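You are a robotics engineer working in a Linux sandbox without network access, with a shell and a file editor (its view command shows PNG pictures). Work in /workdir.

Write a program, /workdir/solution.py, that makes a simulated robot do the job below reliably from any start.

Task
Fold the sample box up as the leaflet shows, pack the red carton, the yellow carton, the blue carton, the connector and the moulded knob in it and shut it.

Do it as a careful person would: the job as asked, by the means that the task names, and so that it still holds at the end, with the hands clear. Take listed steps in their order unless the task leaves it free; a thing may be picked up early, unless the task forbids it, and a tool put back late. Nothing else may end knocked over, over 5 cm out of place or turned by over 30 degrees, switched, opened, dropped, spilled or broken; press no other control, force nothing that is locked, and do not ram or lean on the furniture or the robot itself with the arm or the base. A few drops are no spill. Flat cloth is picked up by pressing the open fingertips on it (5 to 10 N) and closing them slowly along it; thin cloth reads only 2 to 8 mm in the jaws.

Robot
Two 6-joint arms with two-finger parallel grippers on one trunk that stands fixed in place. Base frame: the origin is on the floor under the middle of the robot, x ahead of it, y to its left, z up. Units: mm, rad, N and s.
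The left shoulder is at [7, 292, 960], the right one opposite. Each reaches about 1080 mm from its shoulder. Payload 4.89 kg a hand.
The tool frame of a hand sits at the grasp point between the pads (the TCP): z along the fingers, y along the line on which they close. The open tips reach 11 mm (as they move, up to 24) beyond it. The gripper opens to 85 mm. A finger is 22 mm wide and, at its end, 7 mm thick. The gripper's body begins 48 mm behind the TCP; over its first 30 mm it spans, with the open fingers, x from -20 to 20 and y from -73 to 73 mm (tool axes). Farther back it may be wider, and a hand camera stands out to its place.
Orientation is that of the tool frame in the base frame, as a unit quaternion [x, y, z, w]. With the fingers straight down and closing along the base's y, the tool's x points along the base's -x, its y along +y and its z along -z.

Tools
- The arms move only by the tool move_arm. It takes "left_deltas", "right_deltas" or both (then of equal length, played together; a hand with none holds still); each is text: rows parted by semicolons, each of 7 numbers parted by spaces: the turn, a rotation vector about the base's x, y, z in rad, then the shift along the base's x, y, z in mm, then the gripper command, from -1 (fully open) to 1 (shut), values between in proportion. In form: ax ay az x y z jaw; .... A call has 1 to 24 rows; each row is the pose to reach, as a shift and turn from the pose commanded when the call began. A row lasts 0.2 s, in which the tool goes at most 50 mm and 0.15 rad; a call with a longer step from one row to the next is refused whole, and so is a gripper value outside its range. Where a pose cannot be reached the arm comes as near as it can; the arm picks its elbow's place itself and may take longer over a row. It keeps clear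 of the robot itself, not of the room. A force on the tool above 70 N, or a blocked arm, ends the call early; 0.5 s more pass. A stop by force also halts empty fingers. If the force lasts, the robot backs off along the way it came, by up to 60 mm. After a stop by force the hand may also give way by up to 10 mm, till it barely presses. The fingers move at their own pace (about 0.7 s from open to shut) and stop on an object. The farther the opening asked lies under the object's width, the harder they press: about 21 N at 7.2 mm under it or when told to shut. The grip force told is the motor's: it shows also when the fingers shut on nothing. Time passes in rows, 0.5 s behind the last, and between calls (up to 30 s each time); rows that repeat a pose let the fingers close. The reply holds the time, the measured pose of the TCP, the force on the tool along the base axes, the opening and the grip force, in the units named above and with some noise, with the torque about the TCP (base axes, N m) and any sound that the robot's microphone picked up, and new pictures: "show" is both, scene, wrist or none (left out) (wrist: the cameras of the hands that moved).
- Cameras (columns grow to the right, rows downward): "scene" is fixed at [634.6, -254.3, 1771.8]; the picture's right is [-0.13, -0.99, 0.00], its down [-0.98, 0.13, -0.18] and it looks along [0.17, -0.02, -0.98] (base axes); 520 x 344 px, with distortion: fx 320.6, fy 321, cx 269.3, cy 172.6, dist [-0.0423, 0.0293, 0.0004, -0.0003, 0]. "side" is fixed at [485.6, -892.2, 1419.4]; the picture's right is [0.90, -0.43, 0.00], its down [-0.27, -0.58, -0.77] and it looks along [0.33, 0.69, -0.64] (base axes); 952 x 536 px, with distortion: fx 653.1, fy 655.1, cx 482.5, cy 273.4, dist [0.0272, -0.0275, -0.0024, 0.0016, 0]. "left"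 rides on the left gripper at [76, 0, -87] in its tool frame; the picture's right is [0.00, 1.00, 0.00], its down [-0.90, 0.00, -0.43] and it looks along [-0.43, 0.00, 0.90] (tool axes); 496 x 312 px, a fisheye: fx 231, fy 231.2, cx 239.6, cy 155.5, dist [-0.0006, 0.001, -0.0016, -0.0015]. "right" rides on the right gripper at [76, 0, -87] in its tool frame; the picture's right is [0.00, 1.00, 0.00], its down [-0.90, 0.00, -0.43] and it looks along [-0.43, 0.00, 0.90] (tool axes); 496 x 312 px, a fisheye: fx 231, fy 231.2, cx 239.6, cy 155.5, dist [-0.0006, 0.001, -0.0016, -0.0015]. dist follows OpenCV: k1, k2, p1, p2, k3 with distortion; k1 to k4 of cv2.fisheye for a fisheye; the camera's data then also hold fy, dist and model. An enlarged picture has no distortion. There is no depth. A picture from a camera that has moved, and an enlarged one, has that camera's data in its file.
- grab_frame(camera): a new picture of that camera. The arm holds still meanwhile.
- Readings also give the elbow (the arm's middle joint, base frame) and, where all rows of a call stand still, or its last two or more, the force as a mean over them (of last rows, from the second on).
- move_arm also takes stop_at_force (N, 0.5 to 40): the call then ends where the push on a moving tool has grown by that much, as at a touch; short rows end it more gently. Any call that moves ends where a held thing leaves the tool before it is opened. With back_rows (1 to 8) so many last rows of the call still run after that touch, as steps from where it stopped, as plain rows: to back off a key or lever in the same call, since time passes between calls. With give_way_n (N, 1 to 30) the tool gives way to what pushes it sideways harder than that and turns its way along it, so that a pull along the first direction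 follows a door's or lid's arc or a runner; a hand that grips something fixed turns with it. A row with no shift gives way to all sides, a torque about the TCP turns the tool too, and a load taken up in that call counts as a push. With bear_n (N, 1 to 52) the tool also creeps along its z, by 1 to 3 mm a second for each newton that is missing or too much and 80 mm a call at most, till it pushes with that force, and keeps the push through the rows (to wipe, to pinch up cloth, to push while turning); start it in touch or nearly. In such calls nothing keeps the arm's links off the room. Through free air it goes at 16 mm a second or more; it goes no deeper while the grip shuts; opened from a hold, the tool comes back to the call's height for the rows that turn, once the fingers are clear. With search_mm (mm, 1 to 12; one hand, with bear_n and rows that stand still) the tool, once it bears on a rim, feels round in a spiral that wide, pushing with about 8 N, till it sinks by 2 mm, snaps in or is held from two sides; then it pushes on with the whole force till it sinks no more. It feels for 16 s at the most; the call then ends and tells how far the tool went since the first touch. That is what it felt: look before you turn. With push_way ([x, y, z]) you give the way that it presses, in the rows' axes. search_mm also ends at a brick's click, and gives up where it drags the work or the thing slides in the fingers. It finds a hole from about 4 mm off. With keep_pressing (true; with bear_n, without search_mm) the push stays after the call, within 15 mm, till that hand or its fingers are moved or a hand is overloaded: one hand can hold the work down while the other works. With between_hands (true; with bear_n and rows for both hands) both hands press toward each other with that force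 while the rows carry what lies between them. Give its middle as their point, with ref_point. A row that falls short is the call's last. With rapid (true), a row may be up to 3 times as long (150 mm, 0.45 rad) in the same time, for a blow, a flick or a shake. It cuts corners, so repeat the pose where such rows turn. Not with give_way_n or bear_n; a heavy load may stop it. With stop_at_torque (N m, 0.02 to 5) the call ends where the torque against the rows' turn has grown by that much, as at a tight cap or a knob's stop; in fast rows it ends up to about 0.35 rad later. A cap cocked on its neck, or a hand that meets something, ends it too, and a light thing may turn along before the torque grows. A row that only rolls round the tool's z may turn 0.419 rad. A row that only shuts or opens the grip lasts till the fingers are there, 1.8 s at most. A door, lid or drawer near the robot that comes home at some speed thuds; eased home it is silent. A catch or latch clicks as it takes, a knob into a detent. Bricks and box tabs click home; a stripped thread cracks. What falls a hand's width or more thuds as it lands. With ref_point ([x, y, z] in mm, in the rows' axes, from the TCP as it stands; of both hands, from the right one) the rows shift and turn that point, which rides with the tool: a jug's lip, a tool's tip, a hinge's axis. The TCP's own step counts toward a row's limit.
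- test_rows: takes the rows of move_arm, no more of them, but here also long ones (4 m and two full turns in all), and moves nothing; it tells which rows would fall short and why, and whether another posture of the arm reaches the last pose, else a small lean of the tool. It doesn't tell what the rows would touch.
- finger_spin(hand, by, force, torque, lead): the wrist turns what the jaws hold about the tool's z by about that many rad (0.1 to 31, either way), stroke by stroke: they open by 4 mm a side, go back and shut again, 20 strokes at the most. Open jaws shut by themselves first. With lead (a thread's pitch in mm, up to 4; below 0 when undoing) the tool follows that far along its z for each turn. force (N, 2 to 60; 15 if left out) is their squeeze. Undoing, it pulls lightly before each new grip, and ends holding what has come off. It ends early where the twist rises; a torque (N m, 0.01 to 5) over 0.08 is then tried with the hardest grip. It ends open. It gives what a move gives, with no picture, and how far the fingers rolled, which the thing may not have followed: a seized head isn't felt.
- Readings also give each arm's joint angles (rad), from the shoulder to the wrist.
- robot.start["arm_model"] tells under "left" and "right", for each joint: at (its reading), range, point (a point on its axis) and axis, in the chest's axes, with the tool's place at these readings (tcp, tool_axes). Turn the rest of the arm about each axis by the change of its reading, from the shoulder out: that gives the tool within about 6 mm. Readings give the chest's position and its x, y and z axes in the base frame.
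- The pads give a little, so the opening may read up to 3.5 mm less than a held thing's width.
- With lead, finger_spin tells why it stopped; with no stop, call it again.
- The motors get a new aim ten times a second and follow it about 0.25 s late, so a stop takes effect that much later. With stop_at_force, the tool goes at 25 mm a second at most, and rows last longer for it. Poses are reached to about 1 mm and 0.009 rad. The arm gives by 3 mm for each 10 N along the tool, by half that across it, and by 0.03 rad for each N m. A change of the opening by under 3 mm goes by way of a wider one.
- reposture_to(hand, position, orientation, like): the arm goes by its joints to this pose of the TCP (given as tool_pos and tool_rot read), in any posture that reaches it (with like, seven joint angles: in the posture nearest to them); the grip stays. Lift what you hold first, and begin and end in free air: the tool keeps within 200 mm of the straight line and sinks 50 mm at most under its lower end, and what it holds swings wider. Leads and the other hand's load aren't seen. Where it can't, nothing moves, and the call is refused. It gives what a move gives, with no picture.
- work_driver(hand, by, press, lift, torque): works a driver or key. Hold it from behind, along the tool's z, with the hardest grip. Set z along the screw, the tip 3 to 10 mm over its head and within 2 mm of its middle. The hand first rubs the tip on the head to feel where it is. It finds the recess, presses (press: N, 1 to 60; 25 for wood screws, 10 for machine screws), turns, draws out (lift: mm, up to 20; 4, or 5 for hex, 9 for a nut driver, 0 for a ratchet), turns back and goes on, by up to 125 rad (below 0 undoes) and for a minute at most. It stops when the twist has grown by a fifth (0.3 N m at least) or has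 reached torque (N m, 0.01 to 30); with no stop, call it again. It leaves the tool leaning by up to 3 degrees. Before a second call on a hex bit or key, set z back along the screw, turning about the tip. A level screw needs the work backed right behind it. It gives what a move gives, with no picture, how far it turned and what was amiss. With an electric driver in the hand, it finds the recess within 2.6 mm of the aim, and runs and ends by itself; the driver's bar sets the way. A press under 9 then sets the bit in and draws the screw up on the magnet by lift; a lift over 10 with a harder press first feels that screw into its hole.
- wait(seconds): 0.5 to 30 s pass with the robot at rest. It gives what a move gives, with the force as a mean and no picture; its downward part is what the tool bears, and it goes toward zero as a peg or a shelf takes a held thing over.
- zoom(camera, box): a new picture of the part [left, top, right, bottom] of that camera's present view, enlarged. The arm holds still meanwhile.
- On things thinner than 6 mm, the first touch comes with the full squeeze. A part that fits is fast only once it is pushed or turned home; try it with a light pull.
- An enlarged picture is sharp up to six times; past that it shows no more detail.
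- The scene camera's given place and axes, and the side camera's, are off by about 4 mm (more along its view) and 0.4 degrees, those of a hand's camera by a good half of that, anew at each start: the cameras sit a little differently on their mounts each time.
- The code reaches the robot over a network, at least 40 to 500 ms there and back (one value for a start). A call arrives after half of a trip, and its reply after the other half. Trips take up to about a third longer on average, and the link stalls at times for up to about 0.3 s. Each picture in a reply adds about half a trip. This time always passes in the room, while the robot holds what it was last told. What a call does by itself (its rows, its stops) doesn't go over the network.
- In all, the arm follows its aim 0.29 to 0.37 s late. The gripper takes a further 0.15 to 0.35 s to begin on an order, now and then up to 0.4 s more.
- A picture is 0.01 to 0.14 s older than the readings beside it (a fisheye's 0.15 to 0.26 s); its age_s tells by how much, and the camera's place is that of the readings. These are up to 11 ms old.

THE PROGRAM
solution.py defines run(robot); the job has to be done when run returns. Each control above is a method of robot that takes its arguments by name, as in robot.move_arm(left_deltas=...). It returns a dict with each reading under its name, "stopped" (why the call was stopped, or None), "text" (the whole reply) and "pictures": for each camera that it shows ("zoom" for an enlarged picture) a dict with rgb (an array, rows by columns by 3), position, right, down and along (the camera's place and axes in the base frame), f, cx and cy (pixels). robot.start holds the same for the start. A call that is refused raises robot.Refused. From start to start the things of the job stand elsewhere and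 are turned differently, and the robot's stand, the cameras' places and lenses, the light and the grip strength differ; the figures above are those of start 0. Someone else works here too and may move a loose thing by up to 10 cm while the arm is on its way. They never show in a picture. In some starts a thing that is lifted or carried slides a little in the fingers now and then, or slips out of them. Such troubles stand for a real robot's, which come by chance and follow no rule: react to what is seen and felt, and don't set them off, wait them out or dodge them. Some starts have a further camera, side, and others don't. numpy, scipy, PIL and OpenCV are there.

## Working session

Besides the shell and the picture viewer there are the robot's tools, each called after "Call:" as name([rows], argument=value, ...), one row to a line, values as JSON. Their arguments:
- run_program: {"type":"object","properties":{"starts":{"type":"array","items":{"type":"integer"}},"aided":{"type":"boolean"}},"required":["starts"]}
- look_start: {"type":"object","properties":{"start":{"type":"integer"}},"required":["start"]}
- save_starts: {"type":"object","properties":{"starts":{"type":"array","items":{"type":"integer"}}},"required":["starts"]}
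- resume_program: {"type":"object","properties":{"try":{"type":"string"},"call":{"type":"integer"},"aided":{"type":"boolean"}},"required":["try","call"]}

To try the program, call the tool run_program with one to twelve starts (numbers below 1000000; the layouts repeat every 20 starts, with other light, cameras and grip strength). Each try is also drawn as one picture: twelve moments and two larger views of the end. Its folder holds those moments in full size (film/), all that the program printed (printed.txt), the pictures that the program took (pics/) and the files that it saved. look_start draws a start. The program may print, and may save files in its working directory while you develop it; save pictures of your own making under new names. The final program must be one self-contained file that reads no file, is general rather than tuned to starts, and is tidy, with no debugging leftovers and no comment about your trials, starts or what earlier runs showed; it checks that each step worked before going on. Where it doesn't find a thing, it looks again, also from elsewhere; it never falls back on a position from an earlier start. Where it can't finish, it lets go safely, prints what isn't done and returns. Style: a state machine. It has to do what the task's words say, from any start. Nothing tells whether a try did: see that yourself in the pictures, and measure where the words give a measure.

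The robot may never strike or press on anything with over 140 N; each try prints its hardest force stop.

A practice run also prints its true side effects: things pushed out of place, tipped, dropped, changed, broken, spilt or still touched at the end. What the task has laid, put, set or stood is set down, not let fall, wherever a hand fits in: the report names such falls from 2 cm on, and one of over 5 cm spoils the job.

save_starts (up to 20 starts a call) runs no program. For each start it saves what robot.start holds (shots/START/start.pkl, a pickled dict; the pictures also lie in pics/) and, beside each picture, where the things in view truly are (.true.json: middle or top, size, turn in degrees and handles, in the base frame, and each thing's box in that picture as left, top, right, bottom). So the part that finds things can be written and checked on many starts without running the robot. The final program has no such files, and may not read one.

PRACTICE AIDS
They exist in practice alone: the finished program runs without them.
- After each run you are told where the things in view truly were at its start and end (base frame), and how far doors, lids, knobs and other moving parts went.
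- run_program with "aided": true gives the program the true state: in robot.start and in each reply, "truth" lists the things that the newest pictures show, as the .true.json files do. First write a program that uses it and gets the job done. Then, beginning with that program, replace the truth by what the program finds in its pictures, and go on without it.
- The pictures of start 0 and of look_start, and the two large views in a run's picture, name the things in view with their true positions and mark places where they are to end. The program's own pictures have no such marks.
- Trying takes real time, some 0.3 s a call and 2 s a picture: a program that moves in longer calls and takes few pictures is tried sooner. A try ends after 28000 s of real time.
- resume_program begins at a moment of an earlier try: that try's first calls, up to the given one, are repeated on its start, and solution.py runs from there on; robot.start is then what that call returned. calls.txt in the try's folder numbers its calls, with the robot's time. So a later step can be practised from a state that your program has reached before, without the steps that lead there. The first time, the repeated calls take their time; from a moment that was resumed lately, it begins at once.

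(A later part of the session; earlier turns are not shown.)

```bash
cd /workdir && cat src/job.py
```

```text
# ---------------------------------------------------------------- the job

USUAL_HEIGHT = 750.0
# How far the middle of the floor lies from the table's front edge while these parts are folded.
FOR_SIDES, FOR_FRONT, FOR_LID, FOR_BACK = 10.0, 92.0, 165.0, 112.0
EARS = [('ear', s, end) for s in (1, -1) for end in (-1, 1)]
# Where each thing goes in the box: u, v and the turn of its length.
SLOTS = {'red carton': (49, 20, 0), 'yellow carton': (0, 20, 0), 'blue carton': (-49, 20, 0),
         'connector': (28, -23, 0), 'moulded knob': (-40, -22, 90)}
INSIDE = [(-77, -49), (77, -49), (77, 56), (-77, 56)]


class Job:
    """Each state looks, checks how far its step has got, does the next piece of it and names the next state."""

    def __init__(self, robot):
        self.arms, self.scene = Arms(robot), robot.start['pictures']['scene']
        self.mounts = {camera: np.zeros(6) for camera in MOUNT_SPREAD}
        ahead = self.scene['along'] * (USUAL_HEIGHT - self.scene['position'][2]) / self.scene['along'][2]
        self.box = Box(self.scene['position'] + ahead, 0)
        self.edge = Frame(self.box.origin - 200 * level(heading(self.box.origin)), heading(self.box.origin) - 90)
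        self.ends = (-300, 300)
        (self.near, self.far), self.first_poses = HANDS, dict(self.arms.aim)
        self.things, self.unsure, self.station, self.tries = {}, [], 0.0, Counter()
        self.last_look, self.doubted = None, None

    # ------------------------------------------------------------ getting about

    @property
    def table(self):
        return self.box.origin[2]

    @property
    def outward(self):
        return self.edge.yaw - 90

    @property
    def headroom(self):
        return max(self.table + 110, self.box.corners()[:, 2].max() + 45)

    def side(self, hand):
        """The side of the box, along its u, on which this hand works."""
        return int(np.sign((self.arms.base[hand] - self.arms.base[OTHER[hand]]) @ self.box.way(1, 0)))

    def hand_at(self, s):
        return next(hand for hand in HANDS if self.side(hand) == s)

    def lift(self, *hands):
        self.arms.move({h: [self.above(h, self.arms.aim[h])] for h in hands})
        self.arms.settle(*hands)

    def go(self, goals, look=False):
        """Brings each hand over the work and down to its pose. With look, returns what their cameras see there."""
        self.arms.move({h: [self.above(h, self.arms.aim[h]), self.above(h, pose)] + [pose] * 3
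                        for h, pose in goals.items()}, show='wrist' if look else None)
        self.arms.settle(*goals)
        return [self.view(h, self.arms.reading['pictures'][h]) for h in goals] if look else None

    def reaching(self, hand, pose):
        """The pose, leaning toward the shoulder if the arm needs it."""
        return self.arms.within_reach(hand, lambda lean: [pose.but(lean=pose.lean + lean)],
                                      self.arms.homeward(hand, pose.tip))[0]

    def above(self, hand, pose):
        return self.reaching(hand, pose.raised(self.headroom))

    def aside(self, hand):
        """A pose that leaves the work free: the one in which the hand began, drawn in toward its shoulder."""
        pose = self.first_poses[hand]
        spare = max(0, apart(pose.tip, self.arms.base[hand]) - 440)
        return pose.shifted(spare * self.arms.homeward(hand, pose.tip)).but(width=self.arms.aim[hand].width)

    def lookout(self, hand, target, spin=0):
        way = self.outward + (-70 if hand == 'left' else 70)
        tip = [*(target + 115 * level(way))[:2], max(self.table + 160, self.headroom)]
        return self.reaching(hand, Pose(tip, way + spin))

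    def let_go(self):
        """Sets down what a hand holds, opens it and draws both hands back."""
        arms = self.arms
        for hand in HANDS:
            arms.settle(hand)
            pose = arms.aim[hand]
            if pose.asked < pose.width - 2:
                if arms.width(hand) > 2 and arms.bearing(hand) < 5:
                    arms.move({hand: [pose.but(tip=[*pose.tip[:2], self.table + 2])]}, step=4, stop_at_force=6)
                arms.move({hand: [arms.aim[hand].but(width=pose.width + (12 if pose.width > 12 else 44))] * 4})
            if pose.tip[2] < self.table + 60:
                arms.move({hand: [arms.aim[hand].shifted(-45 * pose.R[:, 2])]}, step=20)
        self.lift(*HANDS)

    # ------------------------------------------------------------ looking

    def view(self, camera, picture=None):
        picture = picture or self.arms.call('grab_frame', camera=camera)['pictures'][camera]
        top = grid(self.edge, np.arange(self.ends[0] + 20, self.ends[1] - 20, 15.0), np.arange(15, 430, 15.0))
        return View(camera, picture, self.mounts[camera], top.reshape(-1, 3))

    def overview(self):
        self.go({h: self.aside(h) for h in HANDS})
        return self.view('scene')

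    def look(self):
        """Finds the box and the angles of its creases with both hand cameras."""
        if self.last_look == self.arms.calls:
            return self.box
        for attempt in range(2):
            corners = self.box.corners()
            target = (corners.min(0) + corners.max(0)) / 2
            views = self.go({h: self.lookout(h, target) for h in HANDS}, look=True)
            box, share = read_box(views, self.box, self.unsure)
            if share > 0.36:
                self.place_box(box)
                self.unsure, self.last_look = [], self.arms.calls
                return box
            self.place_box(search_box(self.overview(), self.box, 200, trust=0.12)[1])
        raise Setback('the box is not to be seen')

    def place_box(self, box):
        """Notes where the box is, and with it the things that lie in it."""
        for name in filter(self.is_inside, SIZES):
            thing = self.things[name]
            self.things[name] = thing.at(Frame(box.point(*self.box.local(thing.origin)),
                                               thing.yaw + box.yaw - self.box.yaw))
        self.box = box

    def approach(self, goals):
        """Goes to poses just off the box and makes sure that it is still there."""
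        views, doubted, self.doubted = self.go(goals, look=True), self.doubted, None
        if has_moved(views, self.box) and not (doubted and apart(doubted.origin, self.box.origin) < 3):
            self.doubted = self.box
            raise Setback('the box seems to have moved')

    def expect(self, folds):
        """Notes the angles that a step should leave, to be checked at the next look."""
        self.box, self.unsure = self.box.folded(folds), list(dict.fromkeys(self.unsure + list(folds)))

    def find_things(self, views, names):
        places = grid(self.edge, np.arange(self.ends[0] + 10, self.ends[1] - 10, 4.0), np.arange(8, 480, 4.0))
        for name in names:
            score, thing = max((search_thing(view, name, places) for view in views), key=lambda found: found[0])
            self.things.pop(name, None)
            if score > 0.12:
                self.things[name] = thing

    def look_at(self, hand, name):
        """Finds a thing with a hand's camera, near where it was or else anywhere on the table."""
        for attempt in range(2):
            if name in self.things:
                place, steps = self.things[name].origin, np.arange(-140, 141, 4.0)
                if self.spot(self.view_over(hand, place), name, grid(Frame(place, 0), steps, steps)):
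                    return self.things[name]
            self.find_things([self.overview()], [name])
        raise Setback(f'the {name} is not to be seen')

    def view_over(self, hand, place):
        way = self.arms.homeward(hand, place)
        over = Pose(place + 30 * way, heading(way), width=60).raised(self.headroom + 20)
        return self.go({hand: self.reaching(hand, over)}, look=True)[0]

    def spot(self, view, name, places):
        """Whether the view shows the thing among the places. If so it is noted, on the table or on the box's floor."""
        score, thing = search_thing(view, name, places)
        if score < 0.22:
            self.things.pop(name)
            return False
        on_card = clearance(self.box.outlines()['floor'], [thing.origin]) < 0
        origin = [*thing.origin[:2], self.table + CARD * on_card]
        self.things[name] = fit_thing(view, thing.at(Frame(origin, thing.yaw)), 5)[1]
        return True

    # ------------------------------------------------------------ states: getting ready

    def find(self):
        """Finds the blank, the table's edges and the things in the scene camera's picture."""
        view = self.overview()
        score, box = search_box(view, self.box, 400)
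        if score < 0.6:
            raise Setback('the blank is not to be seen')
        self.box = fit_box([view], box, height=40, reaches=(5, 3, 3))[0]
        self.near, self.far = sorted(HANDS, key=lambda h: apart(self.arms.base[h], self.box.origin))
        self.edge = Frame(self.box.origin, heading(self.box.origin) - 90)
        self.edge = find_edge([view], self.edge, np.arange(-50, 51, 1.5), np.arange(-300, 301, 8.0),
                              np.arange(-330, -40, 3.0))[1]

        self.go({self.near: self.reaching(self.near, Pose(self.box.point(0, 0, 40), self.outward))})
        self.arms.press([self.near], 8, depth=80)
        height = self.arms.pose(self.near).tip[2] - CARD
        self.lift(self.near)
        self.box, self.edge = (Box(view.onto_table(self.box.origin, height), self.box.yaw),
                               Frame(view.onto_table(self.edge.origin, height), self.edge.yaw))
        self.ends = (find_side(view, self.edge, -1), find_side(view, self.edge, 1))
        return 'calibrate'

    def calibrate(self):
        """Uses the flat blank to find how the cameras sit on their mounts, then finds the edge and the things."""
        middle = self.box.point(0, 40)
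        views = [view for spin in (-75, 0, 75)
                 for view in self.go({h: self.lookout(h, middle, spin * self.side(h)) for h in HANDS}, look=True)]
        scene, mounts = self.overview(), dict(self.mounts)
        box, share = fit_box(views + [scene], fit_box(views, self.box)[0], mounts=mounts, reaches=(8, 5, 3, 3))
        if share < 0.6:
            return 'find'
        self.box, self.mounts = box, mounts
        strength, self.edge = find_edge(views, self.edge, np.arange(-3, 3.1, 0.25), np.arange(-260, 261, 5.0),
                                        np.arange(-25, 25, 1.0))
        if strength < 0.2:
            return 'find'
        self.find_things([scene] + views[2:4], SIZES)
        return 'make_room'

    def plan_drag(self, along):
        """The best way for the blank to this place along the edge: its cost, its frames and the things in its way."""
        goal, outline = Frame(self.edge.point(along, FOR_SIDES), self.edge.yaw), Box((0, 0, 0), 0).corners()
        later = [Frame(goal.point(0, v), goal.yaw) for v in (40, FOR_FRONT - FOR_SIDES + 5)]
        stretch = apart(self.arms.base[self.far], later[-1].origin)
        # The wrists, leaning out over the sides, need room toward the trunk and within the table's right end.
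        cramped = max(0, 310 - min(goal.point(313 * s, -47)[0] for s in (1, -1))) + max(0, along + 353 - self.ends[1])
        plans = []
        for lead in (1.0, 0.4, 2.5):
            frames = route(self.box, goal, wrap(goal.yaw - self.box.yaw), lead)
            gaps = {name: clearance(outline, np.concatenate([f.local(thing.footprint()) for f in frames + later]))
                    for name, thing in self.things.items()}
            depth = [self.edge.local(f.origin + outline @ f.R.T)[:, 1].max() for f in frames]
            cost = (sum(np.interp(gap, [6, 7, 25], [120, 25, 0]) for gap in gaps.values())
                    + 0.02 * max(0, stretch - 865) ** 2 + 0.1 * apart(goal.origin, self.box.origin)
                    + 5 * max(0, max(depth) - max(420, depth[0])) + 15 * cramped)
            plans.append((cost, frames, frames + later, [name for name, gap in gaps.items() if gap < 7]))
        return min(plans, key=lambda plan: plan[0])

    def make_room(self):
        """Chooses the place at the table's edge, moves things out of the blank's way and drags it there."""
        alongs = np.arange(self.ends[0] + 150, self.ends[1] - 150, 10.0)
        _, frames, swept, blocking = min(map(self.plan_drag, alongs), key=lambda plan: plan[0])
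        if blocking:
            self.put_aside(blocking[0], np.concatenate([self.box.at(frame).corners() for frame in swept]))
            return 'make_room'
        self.station = self.edge.local(frames[-1].origin)[0]
        self.drag(frames)
        return 'sides'

    def drag(self, frames):
        """Slides the flat blank through the frames with a fingertip pressed on each back ear, or as near it as it gets."""
        arms, start, paths = self.arms, self.box, {}
        # The fingertips go further than the blank is to go, as they slip on the card.
        first = start.point(0, 84)
        ahead = [Frame(first + 1.1 * (f.point(0, 84) - first), start.yaw + 1.2 * wrap(f.yaw - start.yaw)) for f in frames]
        for hand in HANDS:
            s = self.side(hand)
            for v in (0, -40, -70):
                path = lambda lean: [Pose(f.point(106 * s, v, CARD + 8), heading(f.way(s, 0)), lean) for f in ahead]
                paths[hand] = arms.within_reach(hand, path, arms.homeward(hand, start.origin), 36)
                if arms.stretch(hand, paths[hand]) <= REACH:
                    break
        self.approach({h: path[0].shifted(UP * 45) for h, path in paths.items()})
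        arms.move({h: path[:1] for h, path in paths.items()})
        arms.press(HANDS, 20)
        self.box = start.at(frames[-1])
        arms.move({h: path[1:] for h, path in paths.items()}, step=10, bear_n=20, push_way=[0, 0, -1])
        self.lift(*HANDS)

    def carry(self, goal, height=0):
        """Takes the box by a raised wall to the goal, sliding it or this high over the table."""
        arms, hand, box = self.arms, self.near, self.box
        if box.locked:
            grip = Pose(box.point(0, -60.7, 14 if height else 25), box.yaw, width=9, asked=0)
            over = grip.but(width=26)
        else:
            hand = max((self.near, self.far), key=lambda h: box.folds['side', self.side(h)] > 60)
            grip = Pose(box.point(86.5 * self.side(hand), 0, 10), box.yaw - 90, width=3, asked=0)
            over = Pose(box.point(92 * self.side(hand), 0, 10), box.yaw - 90, width=32)
        spin = wrap(goal.yaw - box.yaw)
        ways = [(flip, route(box, goal, turned)) for flip in (0, 180)
                for turned in ([spin] if abs(spin) < 150 else [spin, spin - 360 * np.sign(spin)])]
        poses = lambda flip, frames: [grip.but(facing=grip.facing + flip).carried(box, frame) for frame in frames]
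        flip, frames = min(ways, key=lambda way: np.abs(np.unwrap([arms.roll(hand, p) for p in poses(*way)],
                                                                  period=360)).max())
< truncated lines 279-427 >
...       self.carry(goal, 28)
        return 'turn_round'

    def lid_flaps(self):
        box = self.look()
        flat = [h for h in (self.far, self.near) if box.folds['wing', self.side(h)] < 70]
        if not flat and box.folds['tuck'] > 25:
            return 'back_wall'
        if self.in_place(FOR_LID, 11, turned=180):
            hand = flat[0] if flat else self.near
            s, hold = self.side(hand), self.holder(OTHER[hand], self.edge.local(box.origin)[1] - 20)
            if flat:
                self.sweep(hand, hold, ('wing', s), leaves=91, seconds=4, along=193, top=170, facing=self.outward)
            else:
                self.sweep(hand, hold, 'tuck', leaves=46, seconds=2, along=25 * s, top=115,
                           facing=heading(box.way(s, 0)))
        return 'lid_flaps'

    def back_wall(self):
        box, arms = self.look(), self.arms
        if box.folds['back'] > 25:
            return 'pack'
        # The wrist leans far out over its side; turning the box keeps it away from the table's right end.
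        excess = self.station + (320 if self.far == 'right' else -320) - (self.ends[1] - 150)
        if self.in_place(FOR_BACK, 12, turned=180 - np.clip(excess / 5, 0, 30)):
            hand, s = self.far, self.side(self.far)
            hold = Pose(box.point(-20 * s, -5, 10), heading(box.way(-0.5 * s, -1)), box.way(-20 * s, -10))
            path = back_path(box, s, max(126, self.edge.local(box.origin)[1] + 20))
            outside = path[0].shifted(box.way(55 * s, 15, -4))
            self.approach({self.near: hold.shifted(UP * 45), hand: outside.raised(self.table + 60)})
            self.hold_down(self.near, hold)
            self.expect({'back': 42, 'lid': box.folds['lid'] + 3})
            arms.move({hand: [outside, path[0].shifted(-UP * 4)]})
            arms.move({hand: path}, step=25)
            arms.call('wait', seconds=3)
            arms.move({hand: [path[-1].shifted(box.way(40 * s, 40)), path[-1].shifted(box.way(90 * s, 50, 40))]})
            self.lift(*HANDS)
        return 'back_wall'

    # ------------------------------------------------------------ states: packing

    def obstacles(self, but):
        return np.concatenate([placed_rim(self.box, slice(None), RIM_PLACES)]
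                              + [thing.rim() for name, thing in self.things.items() if name != but])

    def grasp(self, hand, thing):
        """The grip from above with the most room and the least lean: its cost and its pose, with the jaws open."""
        arms, obstacles, grips = self.arms, self.obstacles(thing.name), []
        for yaw in thing.yaw + np.arange(0, 360, 30 if thing.round else 90):
            across = not thing.round and abs(wrap(yaw - thing.yaw, 180)) > 45
            home, along = arms.homeward(hand, thing.origin), level(yaw)
            way = unit(along * np.sign(home @ along + 1e-6) + 0.4 * home)
            for spare in (20, 10):
                width = thing.size[0 if across else 1] + spare
                # A leaning finger's lower corner needs room over the table.
                at = lambda lean: [Pose(thing.point(0, 0, 4 + 0.2 * np.linalg.norm(lean)) + 0.1 * lean, yaw, lean, width)]
                pose, = arms.within_reach(hand, at, way, 40)
                gap = min(pose.shifted(UP * z).gap(obstacles) for z in range(0, 150, 12))
                grips.append((np.linalg.norm(pose.lean) + 25 * across + (20 - spare) / 2 + 12 * max(0, 5 - gap)
                              + 0.03 * abs(arms.roll(hand, pose)) + 3 * max(0, abs(arms.roll(hand, pose)) - 130)
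                              + 10 * max(0, arms.stretch(hand, [pose]) - REACH), pose))
        return min(grips, key=lambda grip: grip[0])

    def pick(self, hand, name):
        """Grips a thing and lifts it. Returns the pose in which the hand gripped it."""
        arms, thing = self.arms, self.look_at(hand, name)
        over = self.grasp(hand, thing)[1].shifted(UP * 60)
        view, = self.go({hand: over}, look=True)
        score, thing = fit_thing(view, thing, 8)
        pose = self.grasp(hand, thing)[1]
        if score < 0.22:
            raise Setback(f'the {name} has moved')
        self.things[name] = thing
        width = thing.size[0 if abs(wrap(pose.facing - thing.yaw, 180)) > 45 else 1]
        grip = pose.but(width=width, asked=0)
        arms.move({hand: [pose.shifted(UP * 60)] + [pose.shifted(UP * (thing.size[2] + 4))] * 2}, step=25)
        arms.settle(hand)
        if arms.move({hand: [pose]}, step=5, stop_at_force=8):
            raise Setback(f'a finger has met something at the {name}')
        arms.move({hand: [grip] * 5})
        if abs(arms.width(hand) - width + 1.5) > 5:
            raise Setback(f'the {name} is not in the jaws')
        return grip

    def put(self, hand, name, grip, stations, goal):
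        """Carries the gripped thing through the stations, each a place and a height, and sets it down at the goal."""
        arms, thing = self.arms, self.things[name]
        ends = [grip.carried(thing, Frame(goal.origin, goal.yaw + flip)) for flip in (0, 180)]
        end = min(ends, key=lambda p: abs(arms.roll(hand, p)) + max(0, arms.stretch(hand, [p]) - REACH))
        path = [self.reaching(hand, grip.but(tip=[*place[:2], grip.tip[2] + z])) for place, z in stations]
        arms.move({hand: path + [end.shifted(UP * (stations[-1][1] - goal.origin[2] + thing.origin[2]))] * 2},
                  carrying=True)
        self.things[name] = thing.at(goal)
        arms.move({hand: [end.shifted(UP * 24)] * 2}, step=20, carrying=True)
        arms.settle(hand)
        arms.move({hand: [end.shifted(-UP * 4)]}, step=4, carrying=True, stop_at_force=4)
        arms.move({hand: [arms.aim[hand].but(width=grip.width + 8)] * 4})
        self.lift(hand)

    def put_aside(self, name, keep_clear):
        """Moves a thing to a free place that the nearer hand reaches well."""
        thing = self.things[name]
        hand = min(HANDS, key=lambda h: self.grasp(h, thing)[0] + 3 * (h == self.far))
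        self.go({OTHER[hand]: self.aside(OTHER[hand])})
        grip = self.pick(hand, name)
        thing, others = self.things[name], [t for n, t in self.things.items() if n != name]
        places = grid(self.edge, np.arange(self.ends[0] + 45, self.ends[1] - 45, 10.0), np.arange(45, 380, 10.0))

        def cost(place):
            room = min([clearance(keep_clear, [place]) + 10] + [apart(place, t.origin) - 15 for t in others])
            return (apart(place, thing.origin) + 20 * max(0, 60 - room)
                    + sum(5 * max(0, apart(place, self.arms.base[h]) - 895) for h in (hand, self.near)))

        goal = Frame(min(places.reshape(-1, 3), key=cost), thing.yaw)
        self.put(hand, name, grip, [(thing.origin, 28)], goal)

    def is_inside(self, name):
        return name in self.things and clearance(INSIDE, [self.box.local(self.things[name].origin)]) < -5

    def is_packed(self, name):
        """Whether the thing lies in its place in the box, or at least in the box when it will not go there."""
        if not self.is_inside(name):
            return False
        thing = self.things[name]
        return self.tries[name] > 2 or self.margin(thing) > 0 and apart(thing.origin, self.slot(name).origin) < 12

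    def margin(self, thing):
        """How well a thing in the box keeps out of the way of the lid's flaps."""
        return min(-clearance(INSIDE, [corner]) for corner in self.box.local(thing.footprint()))

    def slot(self, name, shift=0.0):
        u, v, yaw = SLOTS[name]
        return Frame(self.box.point(u * self.side(self.far) + shift, v, CARD), self.box.yaw + yaw)

    def free_slot(self, name):
        """The thing's place in the box, shifted as far as its neighbours there need."""
        neighbours = [thing.rim() for other, thing in self.things.items() if other != name and self.is_inside(other)]

        def cost(shift):
            thing = self.things[name].at(self.slot(name, shift))
            room = min([self.margin(thing) + 2] + [clearance(thing.footprint(), rim) for rim in neighbours])
            return abs(shift) + 5 * max(0, 6 - room)

        return self.slot(name, min(range(-8, 9), key=cost))

    def check_contents(self):
        """Looks into the box for the things that should be there."""
        inside = list(filter(self.is_inside, SIZES))
        if inside:
            view = self.view_over(self.near, self.box.origin)
            for name in inside:
                self.spot(view, name, grid(self.box, np.arange(-88, 89, 4.0), np.arange(-64, 65, 4.0), CARD))

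    def pack(self):
        box, hand = self.look(), self.near
        self.go({self.far: self.aside(self.far)})
        self.check_contents()
        loose = [name for name in SIZES if not self.is_packed(name)]
        if not loose:
            return 'shut'
        name = loose[0]
        if name not in self.things:
            self.look_at(hand, name)
            return 'pack'
        if self.grasp(hand, self.things[name])[0] > 24 and apart(self.things[name].origin, self.arms.base[hand]) > 900:
            self.put_aside(name, box.corners())
            return 'pack'
        self.tries[name] += self.is_inside(name) + (name not in self.tries)
        grip = self.pick(hand, name)
        thing, slot = self.things[name], self.free_slot(name)
        goal = Frame(slot.origin, slot.yaw + (thing.yaw - grip.facing) * thing.round)
        # The thing travels low and round the raised lid.
        here = box.local(thing.origin)
        wide = np.sign(here[0]) * max(abs(here[0]), 195)
        stations = [(thing.origin, 28)] + [(box.point(wide, v), 28) for v in (here[1], 0) if here[1] > 30]
        gate = box.point(np.clip(here[0], -140, 140), np.clip(here[1], -115, 0))
        self.put(hand, name, grip, [(thing.origin, 30)] if self.is_inside(name) else stations + [(gate, 40), (gate, 52)],
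                 goal)
        return 'pack'

    # ------------------------------------------------------------ states: shutting

    def shutting_place(self):
        """Where both arms have room to work across the box, and their wrists stay within the table's right end."""
        left = 1 if self.near == 'left' else -1
        along, distance, _ = self.edge.local([757, 171 * left, 0])
        place = self.edge.point(min(along, self.ends[1] - 335), max(distance, 95))
        return Frame(place, heading(self.arms.homeward(self.near, place)) - 90 + 20 * left)

    def shut(self):
        """One hand brings the lid over and bends its tuck in; the other keeps the box from sliding."""
        box, arms, hand, helper = self.look(), self.arms, self.near, self.far
        if box.lid_slope > 171:
            return 'done'
        s = self.side(hand)
        if box.lid_slope > 140:
            self.approach({hand: straddle(box, s, (-10, 85), (-58, 86)), helper: self.aside(helper)})
            self.press_lid(hand, box)
            return 'shut'
        goal = self.shutting_place()
        if apart(goal.origin, box.origin) > 30 or abs(wrap(goal.yaw - box.yaw)) > 8:
            self.carry(goal)
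            return 'shut'
        push = [lid_push(box, s, way) for way in np.linspace(box.lid_slope, max(box.lid_slope, 120), 8)]
        behind = push[0].shifted(box.way(0, 18, -6))
        self.approach({helper: wall_pinch(box, -s, 60, 30), hand: behind.raised(self.headroom)})
        arms.move({helper: [wall_pinch(box, -s, 31, 30)] + [wall_pinch(box, -s, 31, 9, 0)] * 4})
        if not 4 < arms.width(helper) < 14:
            raise Setback('the front wall is not in the jaws')
        self.expect({'back': 50, 'lid': 35, 'tuck': 50})
        arms.move({hand: [behind] + push + [lid_cradle(box, s, 42, 38, 36, 20, 4), lid_cradle(box, s, 43, 50, 36, 16, 4)]},
                  step=25)

        # The helper changes to behind the back wall, out of the way of the wings.
        backstop = lambda u, v, z: Pose(box.point(-u * s, v, z), heading(box.way(0, 1)), box.way(0, 32), 70)
        arms.move({helper: [wall_pinch(box, -s, 31, 20)] * 3 + [wall_pinch(box, -s, 45, 20).shifted(box.way(-12 * s, 0)),
                                                                wall_pinch(box, -s, 80, 20).shifted(box.way(-90 * s, -10))]})
        arms.settle(helper)
        arms.move({hand: [lid_cradle(box, s, lid, 50, *x) for lid, *x in ((48, 38, 17, 4), (53, 40, 18, 3), (58, 42, 19, 2),
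                                                                         (63, 44, 20, 1), (68, 45, 20, 0))],
                   helper: [backstop(200, 0, 90), backstop(200, 110, 60)]})
        arms.move({helper: [backstop(20, 100, 31)] + [backstop(20, 78, 31)] * 2})

        # Bending the tuck pushes the box back against the helper.
        arms.settle(*HANDS)
        held = box.at(Frame(box.point(0, box.local(arms.aim[helper].tip)[1] - 75), box.yaw))
        for stage in ((68, 70, 42, 21), (68, 95, 37, 21), (68, 110, 34, 21), (68, 122, 32, 21),
                      (74, 119, 32, 21), (79, 115, 34, 18), (83, 110, 40, 11)):
            arms.move({hand: [lid_cradle(held, s, *stage)] * 2}, step=5)
        self.press_lid(hand, held)
        arms.move({helper: [backstop(20, 100, 35), backstop(200, 110, 130)]})
        arms.call('wait', seconds=4)
        return 'shut'

    def press_lid(self, hand, box):
        """Presses the lid home, its tuck being in, and takes the hand away."""
        arms, s = self.arms, self.side(hand)
        self.expect({'back': 88, 'lid': 92, 'tuck': 86})
        arms.move({hand: [straddle(box, s, (-10, 51), (-58, 52)), straddle(box, s, (-15, 41), (-66, 49))]},
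                  step=4, stop_at_force=12)
        arms.call('wait', seconds=3)
        off = arms.aim[hand].shifted(UP * 25)
        arms.move({hand: [off, off.shifted(box.way(160 * s, 0, 100))]})


STEPS = {'find': 'finding the blank', 'calibrate': 'measuring the blank', 'make_room': 'bringing the blank to the edge',
         'sides': 'raising the sides', 'ears': 'turning the ears in', 'front_wall': 'locking the front wall',
         'turn_round': 'turning the tray round', 'lid_flaps': 'raising the flaps of the lid',
         'back_wall': 'raising the back wall', 'pack': 'packing the things', 'shut': 'shutting the lid'}
VISITS = {'pack': 20, 'lid_flaps': 11, 'sides': 10}


def run(robot):
    job, state, visits = Job(robot), 'find', Counter()
    while state != 'done':
        visits[state] += 1
        if visits[state] > VISITS.get(state, 7):
            names = list(STEPS)
            print('Not done:', ', '.join(STEPS[name] for name in names[names.index(state):]) + '.')
            break
        try:
            state = getattr(job, state)()
        except (Setback, robot.Refused) as trouble:
            print(f'Trouble in {STEPS[state]}: {trouble}')
            try:
                job.let_go()
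            except (Setback, robot.Refused) as more:
                print(f'Trouble in letting go: {more}')
    else:
        print('The box is folded, packed and shut.')
```

```bash
cd /workdir && sed -n 275,430p src/job.py
```

```text
                for turned in ([spin] if abs(spin) < 150 else [spin, spin - 360 * np.sign(spin)])]
        poses = lambda flip, frames: [grip.but(facing=grip.facing + flip).carried(box, frame) for frame in frames]
        flip, frames = min(ways, key=lambda way: np.abs(np.unwrap([arms.roll(hand, p) for p in poses(*way)],
                                                                  period=360)).max())
        path, over = poses(flip, frames), over.but(facing=over.facing + flip)
        self.approach({hand: over.raised(self.table + 62), OTHER[hand]: self.aside(OTHER[hand])})
        arms.move({hand: [over] + path[:1] * 4})
        if abs(arms.width(hand) - grip.width) > 0.3 * grip.width + 1:
            raise Setback('the wall is not in the jaws')
        self.place_box(box.at(goal))
        # Lifted, the box is held tilted so that its lid stays clear of the table.
        arms.move({hand: [p.but(lean=frame.way(0, -4 if height else 0)).shifted(UP * height)
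                          for p, frame in zip(path, frames)]}, carrying=True)
        arms.move({hand: [path[-1].shifted(UP * height / 7), path[-1]] + [path[-1].but(width=over.width)] * 4}, step=10)
        self.lift(hand)

    def in_place(self, distance, slack, turned=0):
        """Whether the box lies at this distance from the edge; if it does not, it is brought there."""
        goal = Frame(self.edge.point(self.station, distance), self.edge.yaw + turned)
        across, along, _ = np.abs(goal.local(self.box.origin))
        spin = wrap(goal.yaw - self.box.yaw)
        if across < 35 and along + 1.5 * abs(spin) < slack:
            return True
        if max(self.box.folds['side', s] for s in (1, -1)) > 60:
            self.carry(goal)
        else:
            self.drag(route(self.box, goal, spin))
        return False

    # ------------------------------------------------------------ states: folding

    def holder(self, hand, v):
        """A shut hand that leans to its own side and holds the box down."""
        s = self.side(hand)
        return self.reaching(hand, Pose(self.box.point(25 * s, v, 9), self.outward, self.box.way(25 * s, 0)))

    def hold_down(self, hand, pose):
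        self.arms.move({hand: [pose] * 2})
        self.arms.press([hand], 38, keep=True)

    def sweep(self, hand, hold, panel, leaves, seconds, **path):
        """One hand holds the box down; the other lifts an overhanging flap, bends it over and keeps it there."""
        for degrees in range(0, 21, 2):
            hover, arc, off = sweep_path(self.box, panel, aside=self.edge.way(0, degrees), **path)
            if min(apart(pose.wrist, self.arms.base[hand]) for pose in arc) > CLOSEST:
                break
        self.approach({OTHER[hand]: hold.shifted(UP * 45), hand: hover})
        self.hold_down(OTHER[hand], hold)
        self.expect({panel: leaves})
        self.arms.move({hand: arc})
        self.arms.call('wait', seconds=seconds)
        self.arms.move({hand: off + [off[-1].raised(self.table + 70)]})
        self.lift(*HANDS)

    def sides(self):
        box = self.look()
        flat = [h for h in (self.near, self.far) if box.folds['side', self.side(h)] < 62]
        if not flat:
            return 'ears'
        if self.in_place(FOR_SIDES, 11):
            hand = flat[0]
            self.sweep(hand, self.holder(OTHER[hand], 32), ('side', self.side(hand)), leaves=77, seconds=5,
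                       along=-47, top=147, facing=self.outward)
        return 'sides'

    def ears(self):
        box, arms = self.look(), self.arms
        straight = [ear for ear in EARS if box.folds[ear] < 55]
        if not straight:
            return 'front_wall'
        s = straight[0][1]
        hand = self.hand_at(s)
        ears, hold = [ear for ear in straight if ear[1] == s], self.holder(OTHER[hand], 26)
        paths = [arms.within_reach(hand, lambda lean: ear_path(box, s, ear[2], lean), arms.homeward(hand, box.origin))
                 for ear in ears]
        over = lambda pose: pose.raised(self.table + 70)
        self.approach({OTHER[hand]: hold.shifted(UP * 45), hand: over(paths[0][0])})
        self.hold_down(OTHER[hand], hold)
        for ear, path in zip(ears, paths):
            self.expect({ear: 80})
            arms.move({hand: [over(path[0])] + path[:-3]})
            arms.call('wait', seconds=2)
            arms.move({hand: path[-3:] + [over(path[-1])]})
        self.lift(*HANDS)
        return 'ears'

    def front_wall(self):
        """Raises the front wall, rolls the inner wall over the ears and presses its tabs into their slots."""
        box, arms = self.look(), self.arms
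        if box.locked:
            return 'turn_round'
        if not self.in_place(FOR_FRONT, 15):
            return 'front_wall'

        # The holder keeps a side wall upright, so that its ear stops the front wall.
        def side_pinch(hand, u, z, width, asked=None):
            s = self.side(hand)
            return Pose(box.point(u * s, 12, z), self.outward, box.way(2.5 * s, 0), width, asked)

        holder = self.far if arms.stretch(self.far, [side_pinch(self.far, 92, 7, 3)]) < REACH + 8 else self.near
        hand, s = OTHER[holder], -self.side(holder)
        hover, rise, roll = front_path(box, s)
        regrip = regrip_path(box, s) if box.folds['inner'] > 20 else None
        self.approach({holder: side_pinch(holder, 92, 60, 32), hand: regrip[0].shifted(UP * 40) if regrip else hover})
        arms.move({holder: [side_pinch(holder, 92, 7, 32)] + [side_pinch(holder, 86.5, 6, 3, 0)] * 4})
        arms.press([holder], 30, keep=True)
        clicks = arms.clicks
        if regrip:
            arms.move({hand: regrip}, step=12)
        else:
            self.expect({'front': 40})
            arms.move({hand: rise})
            arms.move({hand: roll}, step=8)
        self.expect({'front': 60, 'top': 35, 'inner': 75})
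        arms.move({hand: [front_pinch(box, s, 90, 8)] * 3})
        for stage in (((100, 6), (112, 3), (125, 1)), ((135, 0), (145, 0), (155, 0)), ((165, 0), (180, 0))):
            arms.move({hand: [front_pinch(box, s, *x) for x in stage]}, step=4, stop_at_force=25)
        shut = front_pinch(box, s, 180).but(asked=0)
        arms.move({hand: [shut] * 4})
        # Where the tabs drag on the floor, a lower grip has more leverage.
        for lower in (3, 6):
            if arms.width(hand) > 9.9:
                loose = shut.but(width=arms.width(hand) + 4)
                arms.move({hand: [loose] * 2 + [loose.shifted(-UP * lower)] + [shut.shifted(-UP * lower)] * 4})

        # The holder changes over and presses on the wall's top like a thumb.
        eased = arms.aim[holder].shifted(UP * 11)
        arms.move({holder: [eased] * 3 + [eased.but(width=25)] * 3})
        self.lift(holder)
        self.go({holder: Pose(box.point(-48 * s, -59, 56), self.outward, box.way(-30 * s, 0))})
        for force in (46, 52, 52):
            arms.move({hand: [arms.aim[hand].but(width=9, asked=8)] * 2})
            for _ in range(2):
                arms.press([holder], force, keep=True)
            if arms.clicks > clicks:
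                self.box, self.unsure = box.folded(LOCKED), []
                break
            arms.move({holder: [arms.aim[holder].shifted(UP * 20)] * 2})
            arms.move({hand: [arms.aim[hand].but(width=15)] * 2 + [arms.aim[hand].but(width=9, asked=0)] * 4})
        arms.move({hand: [arms.aim[hand].but(width=40)] * 3})
        self.lift(hand)
        self.lift(holder)
        if not self.box.locked:
            raise Setback('the tabs have not clicked home')
        return 'front_wall'

    def turn_round(self):
        """Turns the tray so that the lid overhangs the table's edge."""
        box = self.look()
        goal = Frame(self.edge.point(self.station, FOR_LID), self.edge.yaw + 180)
        if abs(wrap(goal.yaw - box.yaw)) < 30:
            return 'lid_flaps'
        self.carry(goal, 28)
        return 'turn_round'

    def lid_flaps(self):
```

```bash
cd /workdir && cat src/motion.py src/paths.py
```

```text
"""Folds the sample box, packs it and shuts it.

The box is followed as a model of panels and creases that is fitted to the hand cameras' pictures. Flaps are lifted
from below where they overhang the table's edge, and are bent past their place because the card springs back.
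Lengths are in mm and angles in degrees.
"""
import re
from collections import Counter

import cv2
import numpy as np
from scipy import ndimage
from scipy.spatial.transform import Rotation

UP = np.array([0.0, 0.0, 1.0])
HANDS = ('left', 'right')
OTHER = {'left': 'right', 'right': 'left'}


class Setback(Exception):
    """A step did not work."""


# ---------------------------------------------------------------- geometry

def unit(v):
    v = np.asarray(v, float)
    return v / np.linalg.norm(v)


def turn(axis, degrees):
    return Rotation.from_rotvec(unit(axis) * np.radians(degrees)).as_matrix()


def wrap(degrees, period=360):
    return (degrees + period / 2) % period - period / 2


def heading(v):
    return np.degrees(np.arctan2(v[1], v[0]))


def planar(degrees):
    return np.array([np.cos(np.radians(degrees)), np.sin(np.radians(degrees))])


def level(degrees):
    return np.array([*planar(degrees), 0.0])


def apart(a, b):
    return np.hypot(a[0] - b[0], a[1] - b[1])


def clearance(polygon, points):
    """The least distance of the points from the polygon's convex hull, seen from above; negative inside."""
    hull = cv2.convexHull(np.float32(polygon)[:, :2].copy())
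    return min((-cv2.pointPolygonTest(hull, (float(p[0]), float(p[1])), True) for p in points), default=np.inf)


class Frame:
    """A frame on the table top: u and v lie in it, z is the height over it."""

    def __init__(self, origin, yaw):
        self.origin, self.yaw = np.array(origin, float), wrap(yaw)
        self.R = np.stack([level(yaw), level(yaw + 90), UP], 1)

    def point(self, u, v, z=0.0):
        return self.origin + self.way(u, v, z)

    def way(self, u, v, z=0.0):
        return self.R @ np.array([u, v, z], float)

    def local(self, p):
        return (np.asarray(p, float) - self.origin) @ self.R


# ---------------------------------------------------------------- moving

# The wrist's greatest distance from the shoulder, and its least from the shoulder's axis.
REACH, CLOSEST = 910.0, 295.0


def tip_length(width):
    """How far the fingertips reach beyond the TCP at this opening."""
    return float(np.interp(width, [0, 10, 20, 40, 60, 75, 85], [24, 24, 23.7, 22, 18.5, 14.5, 11]))


class Pose:
    """A hand's pose: the middle between its fingertips, the way its camera faces while it is upright,
    the lean of its body (a level vector), its opening and the opening asked of it."""

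    def __init__(self, tip, facing, lean=(0, 0, 0), width=0.0, asked=None):
        self.tip, self.facing, self.lean = np.array(tip, float), facing, np.array(lean, float)
        self.width, self.asked = width, width if asked is None else asked

    @classmethod
    def from_axes(cls, tip, R, width):
        body = -R[:, 2]
        lean = level(heading(body)) * np.degrees(np.arccos(np.clip(body[2], -1, 1)))
        tilt = Rotation.from_rotvec(np.radians(np.cross(UP, lean))).as_matrix()
        return cls(tip, heading(tilt.T @ R[:, 0]), lean, width)

    @property
    def R(self):
        tilt = Rotation.from_rotvec(np.radians(np.cross(UP, self.lean))).as_matrix()
        return tilt @ np.stack([level(self.facing), level(self.facing - 90), -UP], 1)

    @property
    def tcp(self):
        return self.tip - self.R[:, 2] * tip_length(self.width)

    @property
    def wrist(self):
        return self.tcp - 242 * self.R[:, 2]

    def but(self, **changes):
        values = dict(tip=self.tip, facing=self.facing, lean=self.lean, width=self.width)
        if 'width' not in changes:
            values['asked'] = self.asked
        return Pose(**(values | changes))

    def shifted(self, by):
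        return self.but(tip=self.tip + by)

    def raised(self, height):
        return self.but(tip=[*self.tip[:2], max(self.tip[2], height)])

    def carried(self, start, end):
        """This pose as it rides along with a frame that goes from start to end."""
        return self.but(tip=end.point(*start.local(self.tip)), facing=self.facing + end.yaw - start.yaw,
                        lean=end.R @ start.R.T @ self.lean)

    def fingers(self, step=1.0):
        """Points on the edges of both fingers, from the middle of their tips."""
        back = np.arange(0, 60, step)
        thick = np.interp(back, [0, 6.9, 7, 30, 52, 60], [7, 7, 13, 15, 33, 39])
        wide = np.where(back < 7, 11, 14)
        return np.concatenate([np.stack([x * wide, side * (self.width / 2 + y * thick), -back], 1)
                               for x in (-1, 0, 1) for side in (-1, 1) for y in (0, 1)]) @ self.R.T

    def gap(self, points):
        """The least distance from the points to the fingers, knuckles, body and camera."""
        half, local = self.width / 2, (points - self.tip) @ self.R
        local[:, 1] = np.abs(local[:, 1])
        blocks = np.array([[(-11, half, -7), (11, half + 7, 0)], [(-14, half, -32), (14, half + 14, -7)],
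                           [(-14, 0, -46), (14, half + 22, -32)], [(-20, 0, -110), (20, 73, -58)],
                           [(-14, 0, -58), (14, half + 33, -46)], [(-55, 0, -200), (100, 38, -105)]])
        outside = np.maximum(blocks[:, 0] - local[:, None], local[:, None] - blocks[:, 1])
        return np.linalg.norm(np.maximum(outside, 0), axis=2).min()


class Arms:
    """Moves the two hands through lists of poses and keeps the newest readings."""

    def __init__(self, robot):
        self.robot, self.reading, self.calls, self.clicks = robot, dict(robot.start), 0, 0
        chest, axes = np.array(robot.start['chest position']), np.array(robot.start['chest axes'])
        self.base = {h: chest + np.array(robot.start['arm_model'][h]['point'][0]) @ axes for h in HANDS}
        self.aim = {h: self.pose(h, min(self.width(h), 85.0)) for h in HANDS}

    def call(self, name, **arguments):
        reply = getattr(self.robot, name)(**arguments)
        self.reading.update(reply)
        self.calls += 1
        self.clicks += reply['text'].count('click')
        return reply

    def width(self, hand):
        return self.reading[hand + '_gripper_width']

    def bearing(self, hand):
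        """How hard the hand presses down."""
        return self.reading[hand + '_wrist_force'][2]

    def pose(self, hand, width=None):
        R = Rotation.from_quat(self.reading[hand + '_tool_rot']).as_matrix()
        width = self.aim[hand].width if width is None else width
        return Pose.from_axes(self.reading[hand + '_tool_pos'] + R[:, 2] * tip_length(width), R, width)

    def settle(self, *hands):
        """Takes the measured pose as the commanded one; right when the hand bears no load."""
        for hand in hands:
            self.aim[hand] = self.pose(hand).but(asked=self.aim[hand].asked)

    def homeward(self, hand, point):
        return level(heading(self.base[hand] - point))

    def roll(self, hand, pose):
        """The wrist's roll: zero when the camera faces the arm's own base."""
        return wrap(pose.facing - heading(self.base[hand] - pose.tip))

    def stretch(self, hand, poses):
        """The greatest distance of the wrist from the shoulder."""
        return max(np.linalg.norm(p.wrist - self.base[hand]) for p in poses)

    def within_reach(self, hand, path, way, most=30):
        """The poses path(lean) for the least lean along this way with which the arm reaches them all."""
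        for degrees in range(0, most + 1, 2):
            poses = path(way * degrees)
            if self.stretch(hand, poses) <= REACH:
                break
        return poses

    def rows_between(self, hand, a, b, step):
        swing = wrap(heading(self.base[hand] - b.tip) - heading(self.base[hand] - a.tip))
        spin = self.roll(hand, b) - self.roll(hand, a) + swing
        angle = np.radians(np.hypot(spin, np.linalg.norm(b.lean - a.lean)) * 1.1)
        distance = np.linalg.norm(b.tcp - a.tcp)
        count = max(1, int(np.ceil(max(distance / step, (distance + 24 * angle) / 47, angle / 0.145))))
        mix = lambda p, q, k: p + (q - p) * k / count
        return [Pose(mix(a.tip, b.tip, k), mix(a.facing, a.facing + spin, k), mix(a.lean, b.lean, k),
                     mix(a.width, b.width, k), b.asked if k == count else mix(a.asked, b.asked, k))
                for k in range(1, count + 1)]

    def row(self, hand, pose):
        start = self.aim[hand]
        jaw = np.clip(1 - 2 * pose.asked / 85, -1, 1)
        values = [*Rotation.from_matrix(pose.R @ start.R.T).as_rotvec(), *(pose.tcp - start.tcp), jaw]
        return ' '.join('%.5f' % x for x in values)

    def move(self, paths, step=44.0, carrying=False, retreating=False, show=None, **options):
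        """Runs each hand through its poses. Returns whether a touch (stop_at_force) ended the motion early.
        A blocked arm goes back the way it came."""
        starts = dict(self.aim)
        rows = {h: [row for a, b in zip([starts[h]] + poses, poses) for row in self.rows_between(h, a, b, step)]
                for h, poses in paths.items()}
        count = max(len(r) for r in rows.values())
        for first in range(0, count, 24):
            batch = {h: [r[min(k, len(r) - 1)] for k in range(first, min(count, first + 24))]
                     for h, r in rows.items()}
            deltas = {h + '_deltas': '; '.join(self.row(h, p) for p in r) for h, r in batch.items()}
            reply = self.call('move_arm', **deltas, **options, **({'show': show} if show and first + 24 >= count else {}))
            stopped, short = reply['stopped'], 'out of reach' in reply['text']
            if not stopped and not short:
                self.aim.update({h: r[-1] for h, r in batch.items()})
                continue
            found = re.search(r'stopped in row (\d+)', reply['text'])
            done = first + (int(found[1]) if found else 24)
            rest = {h: r[min(done, len(r) - 1):] for h, r in rows.items()}
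            self.aim.update({h: r[0] for h, r in rest.items()})
            self.settle(*paths)
            if stopped and 'left the tool' in stopped and not carrying:
                return self.move(rest, step, carrying, retreating, show, **options)
            if stopped and 'blocked' in stopped and not retreating:
                self.move({h: [p.but(width=self.aim[h].width, asked=self.aim[h].asked)
                               for p in r[:max(0, done - 3)][::-1] + [starts[h]]] for h, r in rows.items()},
                          retreating=True)
                raise Setback(stopped)
            if stopped and 'left the tool' not in stopped and 'stop_at_force' in options:
                return True
            raise Setback(stopped or 'a pose is out of reach')
        return False

    def press(self, hands, force, keep=False, depth=16):
        """Presses straight down where the hands stand, on something that is at most this far below."""
        lowest = {h: self.pose(h).tip[2] - depth for h in hands}
        for _ in range(5):
            self.move({h: [self.aim[h]] * 6 for h in hands}, bear_n=force, push_way=[0, 0, -1],
                      **({'keep_pressing': True} if keep else {}))
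            if any(self.pose(h).tip[2] < lowest[h] for h in hands):
                break
            if all(self.bearing(h) > 0.6 * force for h in hands):
                return
        raise Setback('nothing bears the hand where it presses')

# ---------------------------------------------------------------- paths on the box
# s is +1 or -1: the side of the box, along its u, from which a hand works.

def touching(pose, box, panel, place, gap=0.0):
    """The pose, shifted so that its fingers touch the panel from outside at this place of the flat blank."""
    R, t = box.placements()[panel]
    outline = np.array(PANELS[panel][3])
    fingers = pose.fingers() @ R
    flat = fingers[:, :2] + place
    over = ((flat >= outline.min(0) - 1) & (flat <= outline.max(0) + 1)).all(1)
    return pose.but(tip=R @ [*place, -CARD / 2 - fingers[over, 2].max() - gap] + t)


def sweep_path(box, panel, along, top, facing, aside):
    """A leaning finger's way in under an overhanging flap, round with it up to the angle top, and off it again."""
    parent, crease, run, outline = PANELS[panel]
    out, length = box.placements()[parent][0] @ [*run, 0], np.max((np.array(outline) - crease) @ run)
    finger = Pose(box.origin, facing, out * 40 + aside)

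    def at(angle):
        radius = length - np.interp(angle, [0, 45, 130], [4, 11, 12])
        place = np.add(crease, np.multiply(run, radius)) + along * np.abs(run[::-1])
        return touching(finger, box.folded({panel: angle}), panel, place)

    arc = [at(a) for a in np.linspace(0, top, int(top / 10) + 1)]
    outside = arc[0].shifted(out * 18 - UP * 4)
    return outside.shifted(UP * 50), [outside, arc[0].shifted(-UP * 4)] + arc, arc[::-3][1:4]


def ear_path(box, s, end, lean):
    """An upright finger's way round with an ear, and back off it."""
    ear, finger = ('ear', s, end), Pose(box.origin, heading(box.way(s, 0)), lean)

    def at(angle, gap=0.0):
        pose = touching(finger, box.folded({('side', s): 86, ear: angle}), ear, (103 * s, 90.7 * end), gap)
        return pose.but(tip=[*pose.tip[:2], box.origin[2] + 18])

    return [at(0, 14)] + [at(a) for a in np.linspace(0, 155, 11)] + [at(a) for a in (125, 100, 75)]


def front_path(box, s):
    """A finger's way in under the front wall, up with it, and over with the inner wall."""
    out, facing = box.way(0, -1), heading(box.way(s, 0))
    at = lambda folds, lean, v: touching(Pose(box.origin, facing, out * lean), box.folded(folds), 'inner', (30 * s, v))
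    rise = [at({'front': a, 'top': 0, 'inner': 0}, 45 - a / 6, np.interp(a, [0, 45], [-142, -140]))
            for a in np.linspace(0, 90, 11)]
    roll = [at({'front': 90, 'top': a, 'inner': 0}, np.interp(a, [0, 70], [30, 0]), -140) for a in range(10, 91, 10)]
    outside = rise[0].shifted(out * 30 - UP * 4)
    return outside.shifted(UP * 50), [outside, rise[0].shifted(-UP * 4)] + rise, roll


def front_pinch(box, s, angle, slack=0.0):
    """Upright jaws with one pad behind the front wall and one tip on the inner wall, turned over by this angle."""
    out, z = np.array([-6.7, 42.5]) + 28 * planar(90 + angle) - CARD / 2 * planar(180 + angle)
    width = CARD / 2 + slack - out
    return Pose(box.point(30 * s, -64 - out - width / 2, z), heading(box.way(s, 0)), width=width)


def regrip_path(box, s):
    """Open jaws' way round a front wall that has been rolled over before, and up with it."""
    return [straddle(box, s, rear, front, along=30 * s)
            for rear, front in (((-116, 24), (-64, 72)), ((-67, 26), (-15, 72)), ((-67, 30), (-16, 52)))]


def back_path(box, s, first):
    """A finger's way under the overhanging lid, first at this v, and up with it close to the back wall."""
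    out = box.way(s * np.cos(np.radians(30)), np.sin(np.radians(30)))
    return [touching(Pose(box.origin, heading(out), out * np.interp(a, [40, 90], [62, 50])),
                     box.folded({'back': a}), 'lid', (60 * s, np.interp(a, [0, 22, 50, 90], [first, first, 120, 116])))
            for a in np.linspace(box.folds['back'], 93, 14)]


def lid_ridge(back, lid):
    """Where the tuck's crease is, as (v, z)."""
    return np.array([64, CARD / 2]) + 41 * planar(back) + 118 * planar(back + lid)


def straddle(box, s, rear, front, aside=0.0, along=0.0):
    """Jaws whose tips are at these two places (v, z) over the box."""
    span = np.subtract(front, rear)
    tilt = wrap(180 - heading(span), 180)
    R = turn(box.way(1, 0), -tilt) @ turn(box.way(0, 1), s * aside) @ Pose(box.origin, heading(box.way(s, 0))).R
    middle = rear + span / 2 + 11 * np.sin(np.radians(aside)) * planar(90 - tilt)
    return Pose.from_axes(box.point(along, *middle), R, np.linalg.norm(span))


def lid_push(box, s, way):
    """Open jaws round the tuck, the rear pad pushing the lid from behind till it slopes this way."""
    back = min(90, box.folds['back'] + 0.92 * (way - box.lid_slope))
    below, lean = np.interp(way, [57, 99, 120], [14, 18, 30]), np.interp(way, [71, 85, 109, 120], [15, 18, 32, 35])
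    off = CARD / 2 + below * np.tan(np.radians(max(0, 90 - way - lean)))
    rear = lid_ridge(back, way - back) - below * planar(way) + off * planar(way - 90)
    return straddle(box, s, rear, rear + 60 * planar(180 - lean), 8)


def lid_cradle(box, s, lid, tuck, on_lid, on_tuck, aside=0.0):
    """Jaws with one tip on the lid and one on the tuck, at these distances from the crease between them."""
    ridge, way = lid_ridge(90, lid), 90 + lid
    return straddle(box, s, ridge - on_lid * planar(way) + CARD / 2 * planar(way - 90),
                    ridge + on_tuck * planar(way + tuck) + CARD / 2 * planar(way + tuck - 90), aside)


def wall_pinch(box, s, z, width, asked=None):
    """Jaws round the front wall that lean out over a side, clear of the lid's way."""
    return Pose(box.point(49 * s, -60, z), heading(box.way(s, 0)), box.way(45 * s, 0), width, asked)


def route(start, goal, spin, lead=1.0):
    """Frames from start to goal; with lead under 1 the turn comes early, over 1 late."""
    a, b = start.point(0, 40), goal.point(0, 40)
    steps = max(2, int(max(apart(a, b) / 20, abs(spin) / 8)) + 1)
    yaws = [(k / steps, start.yaw + spin * (k / steps) ** lead) for k in range(steps + 1)]
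    return [Frame(a + (b - a) * k - 40 * level(yaw + 90), yaw) for k, yaw in yaws]
```

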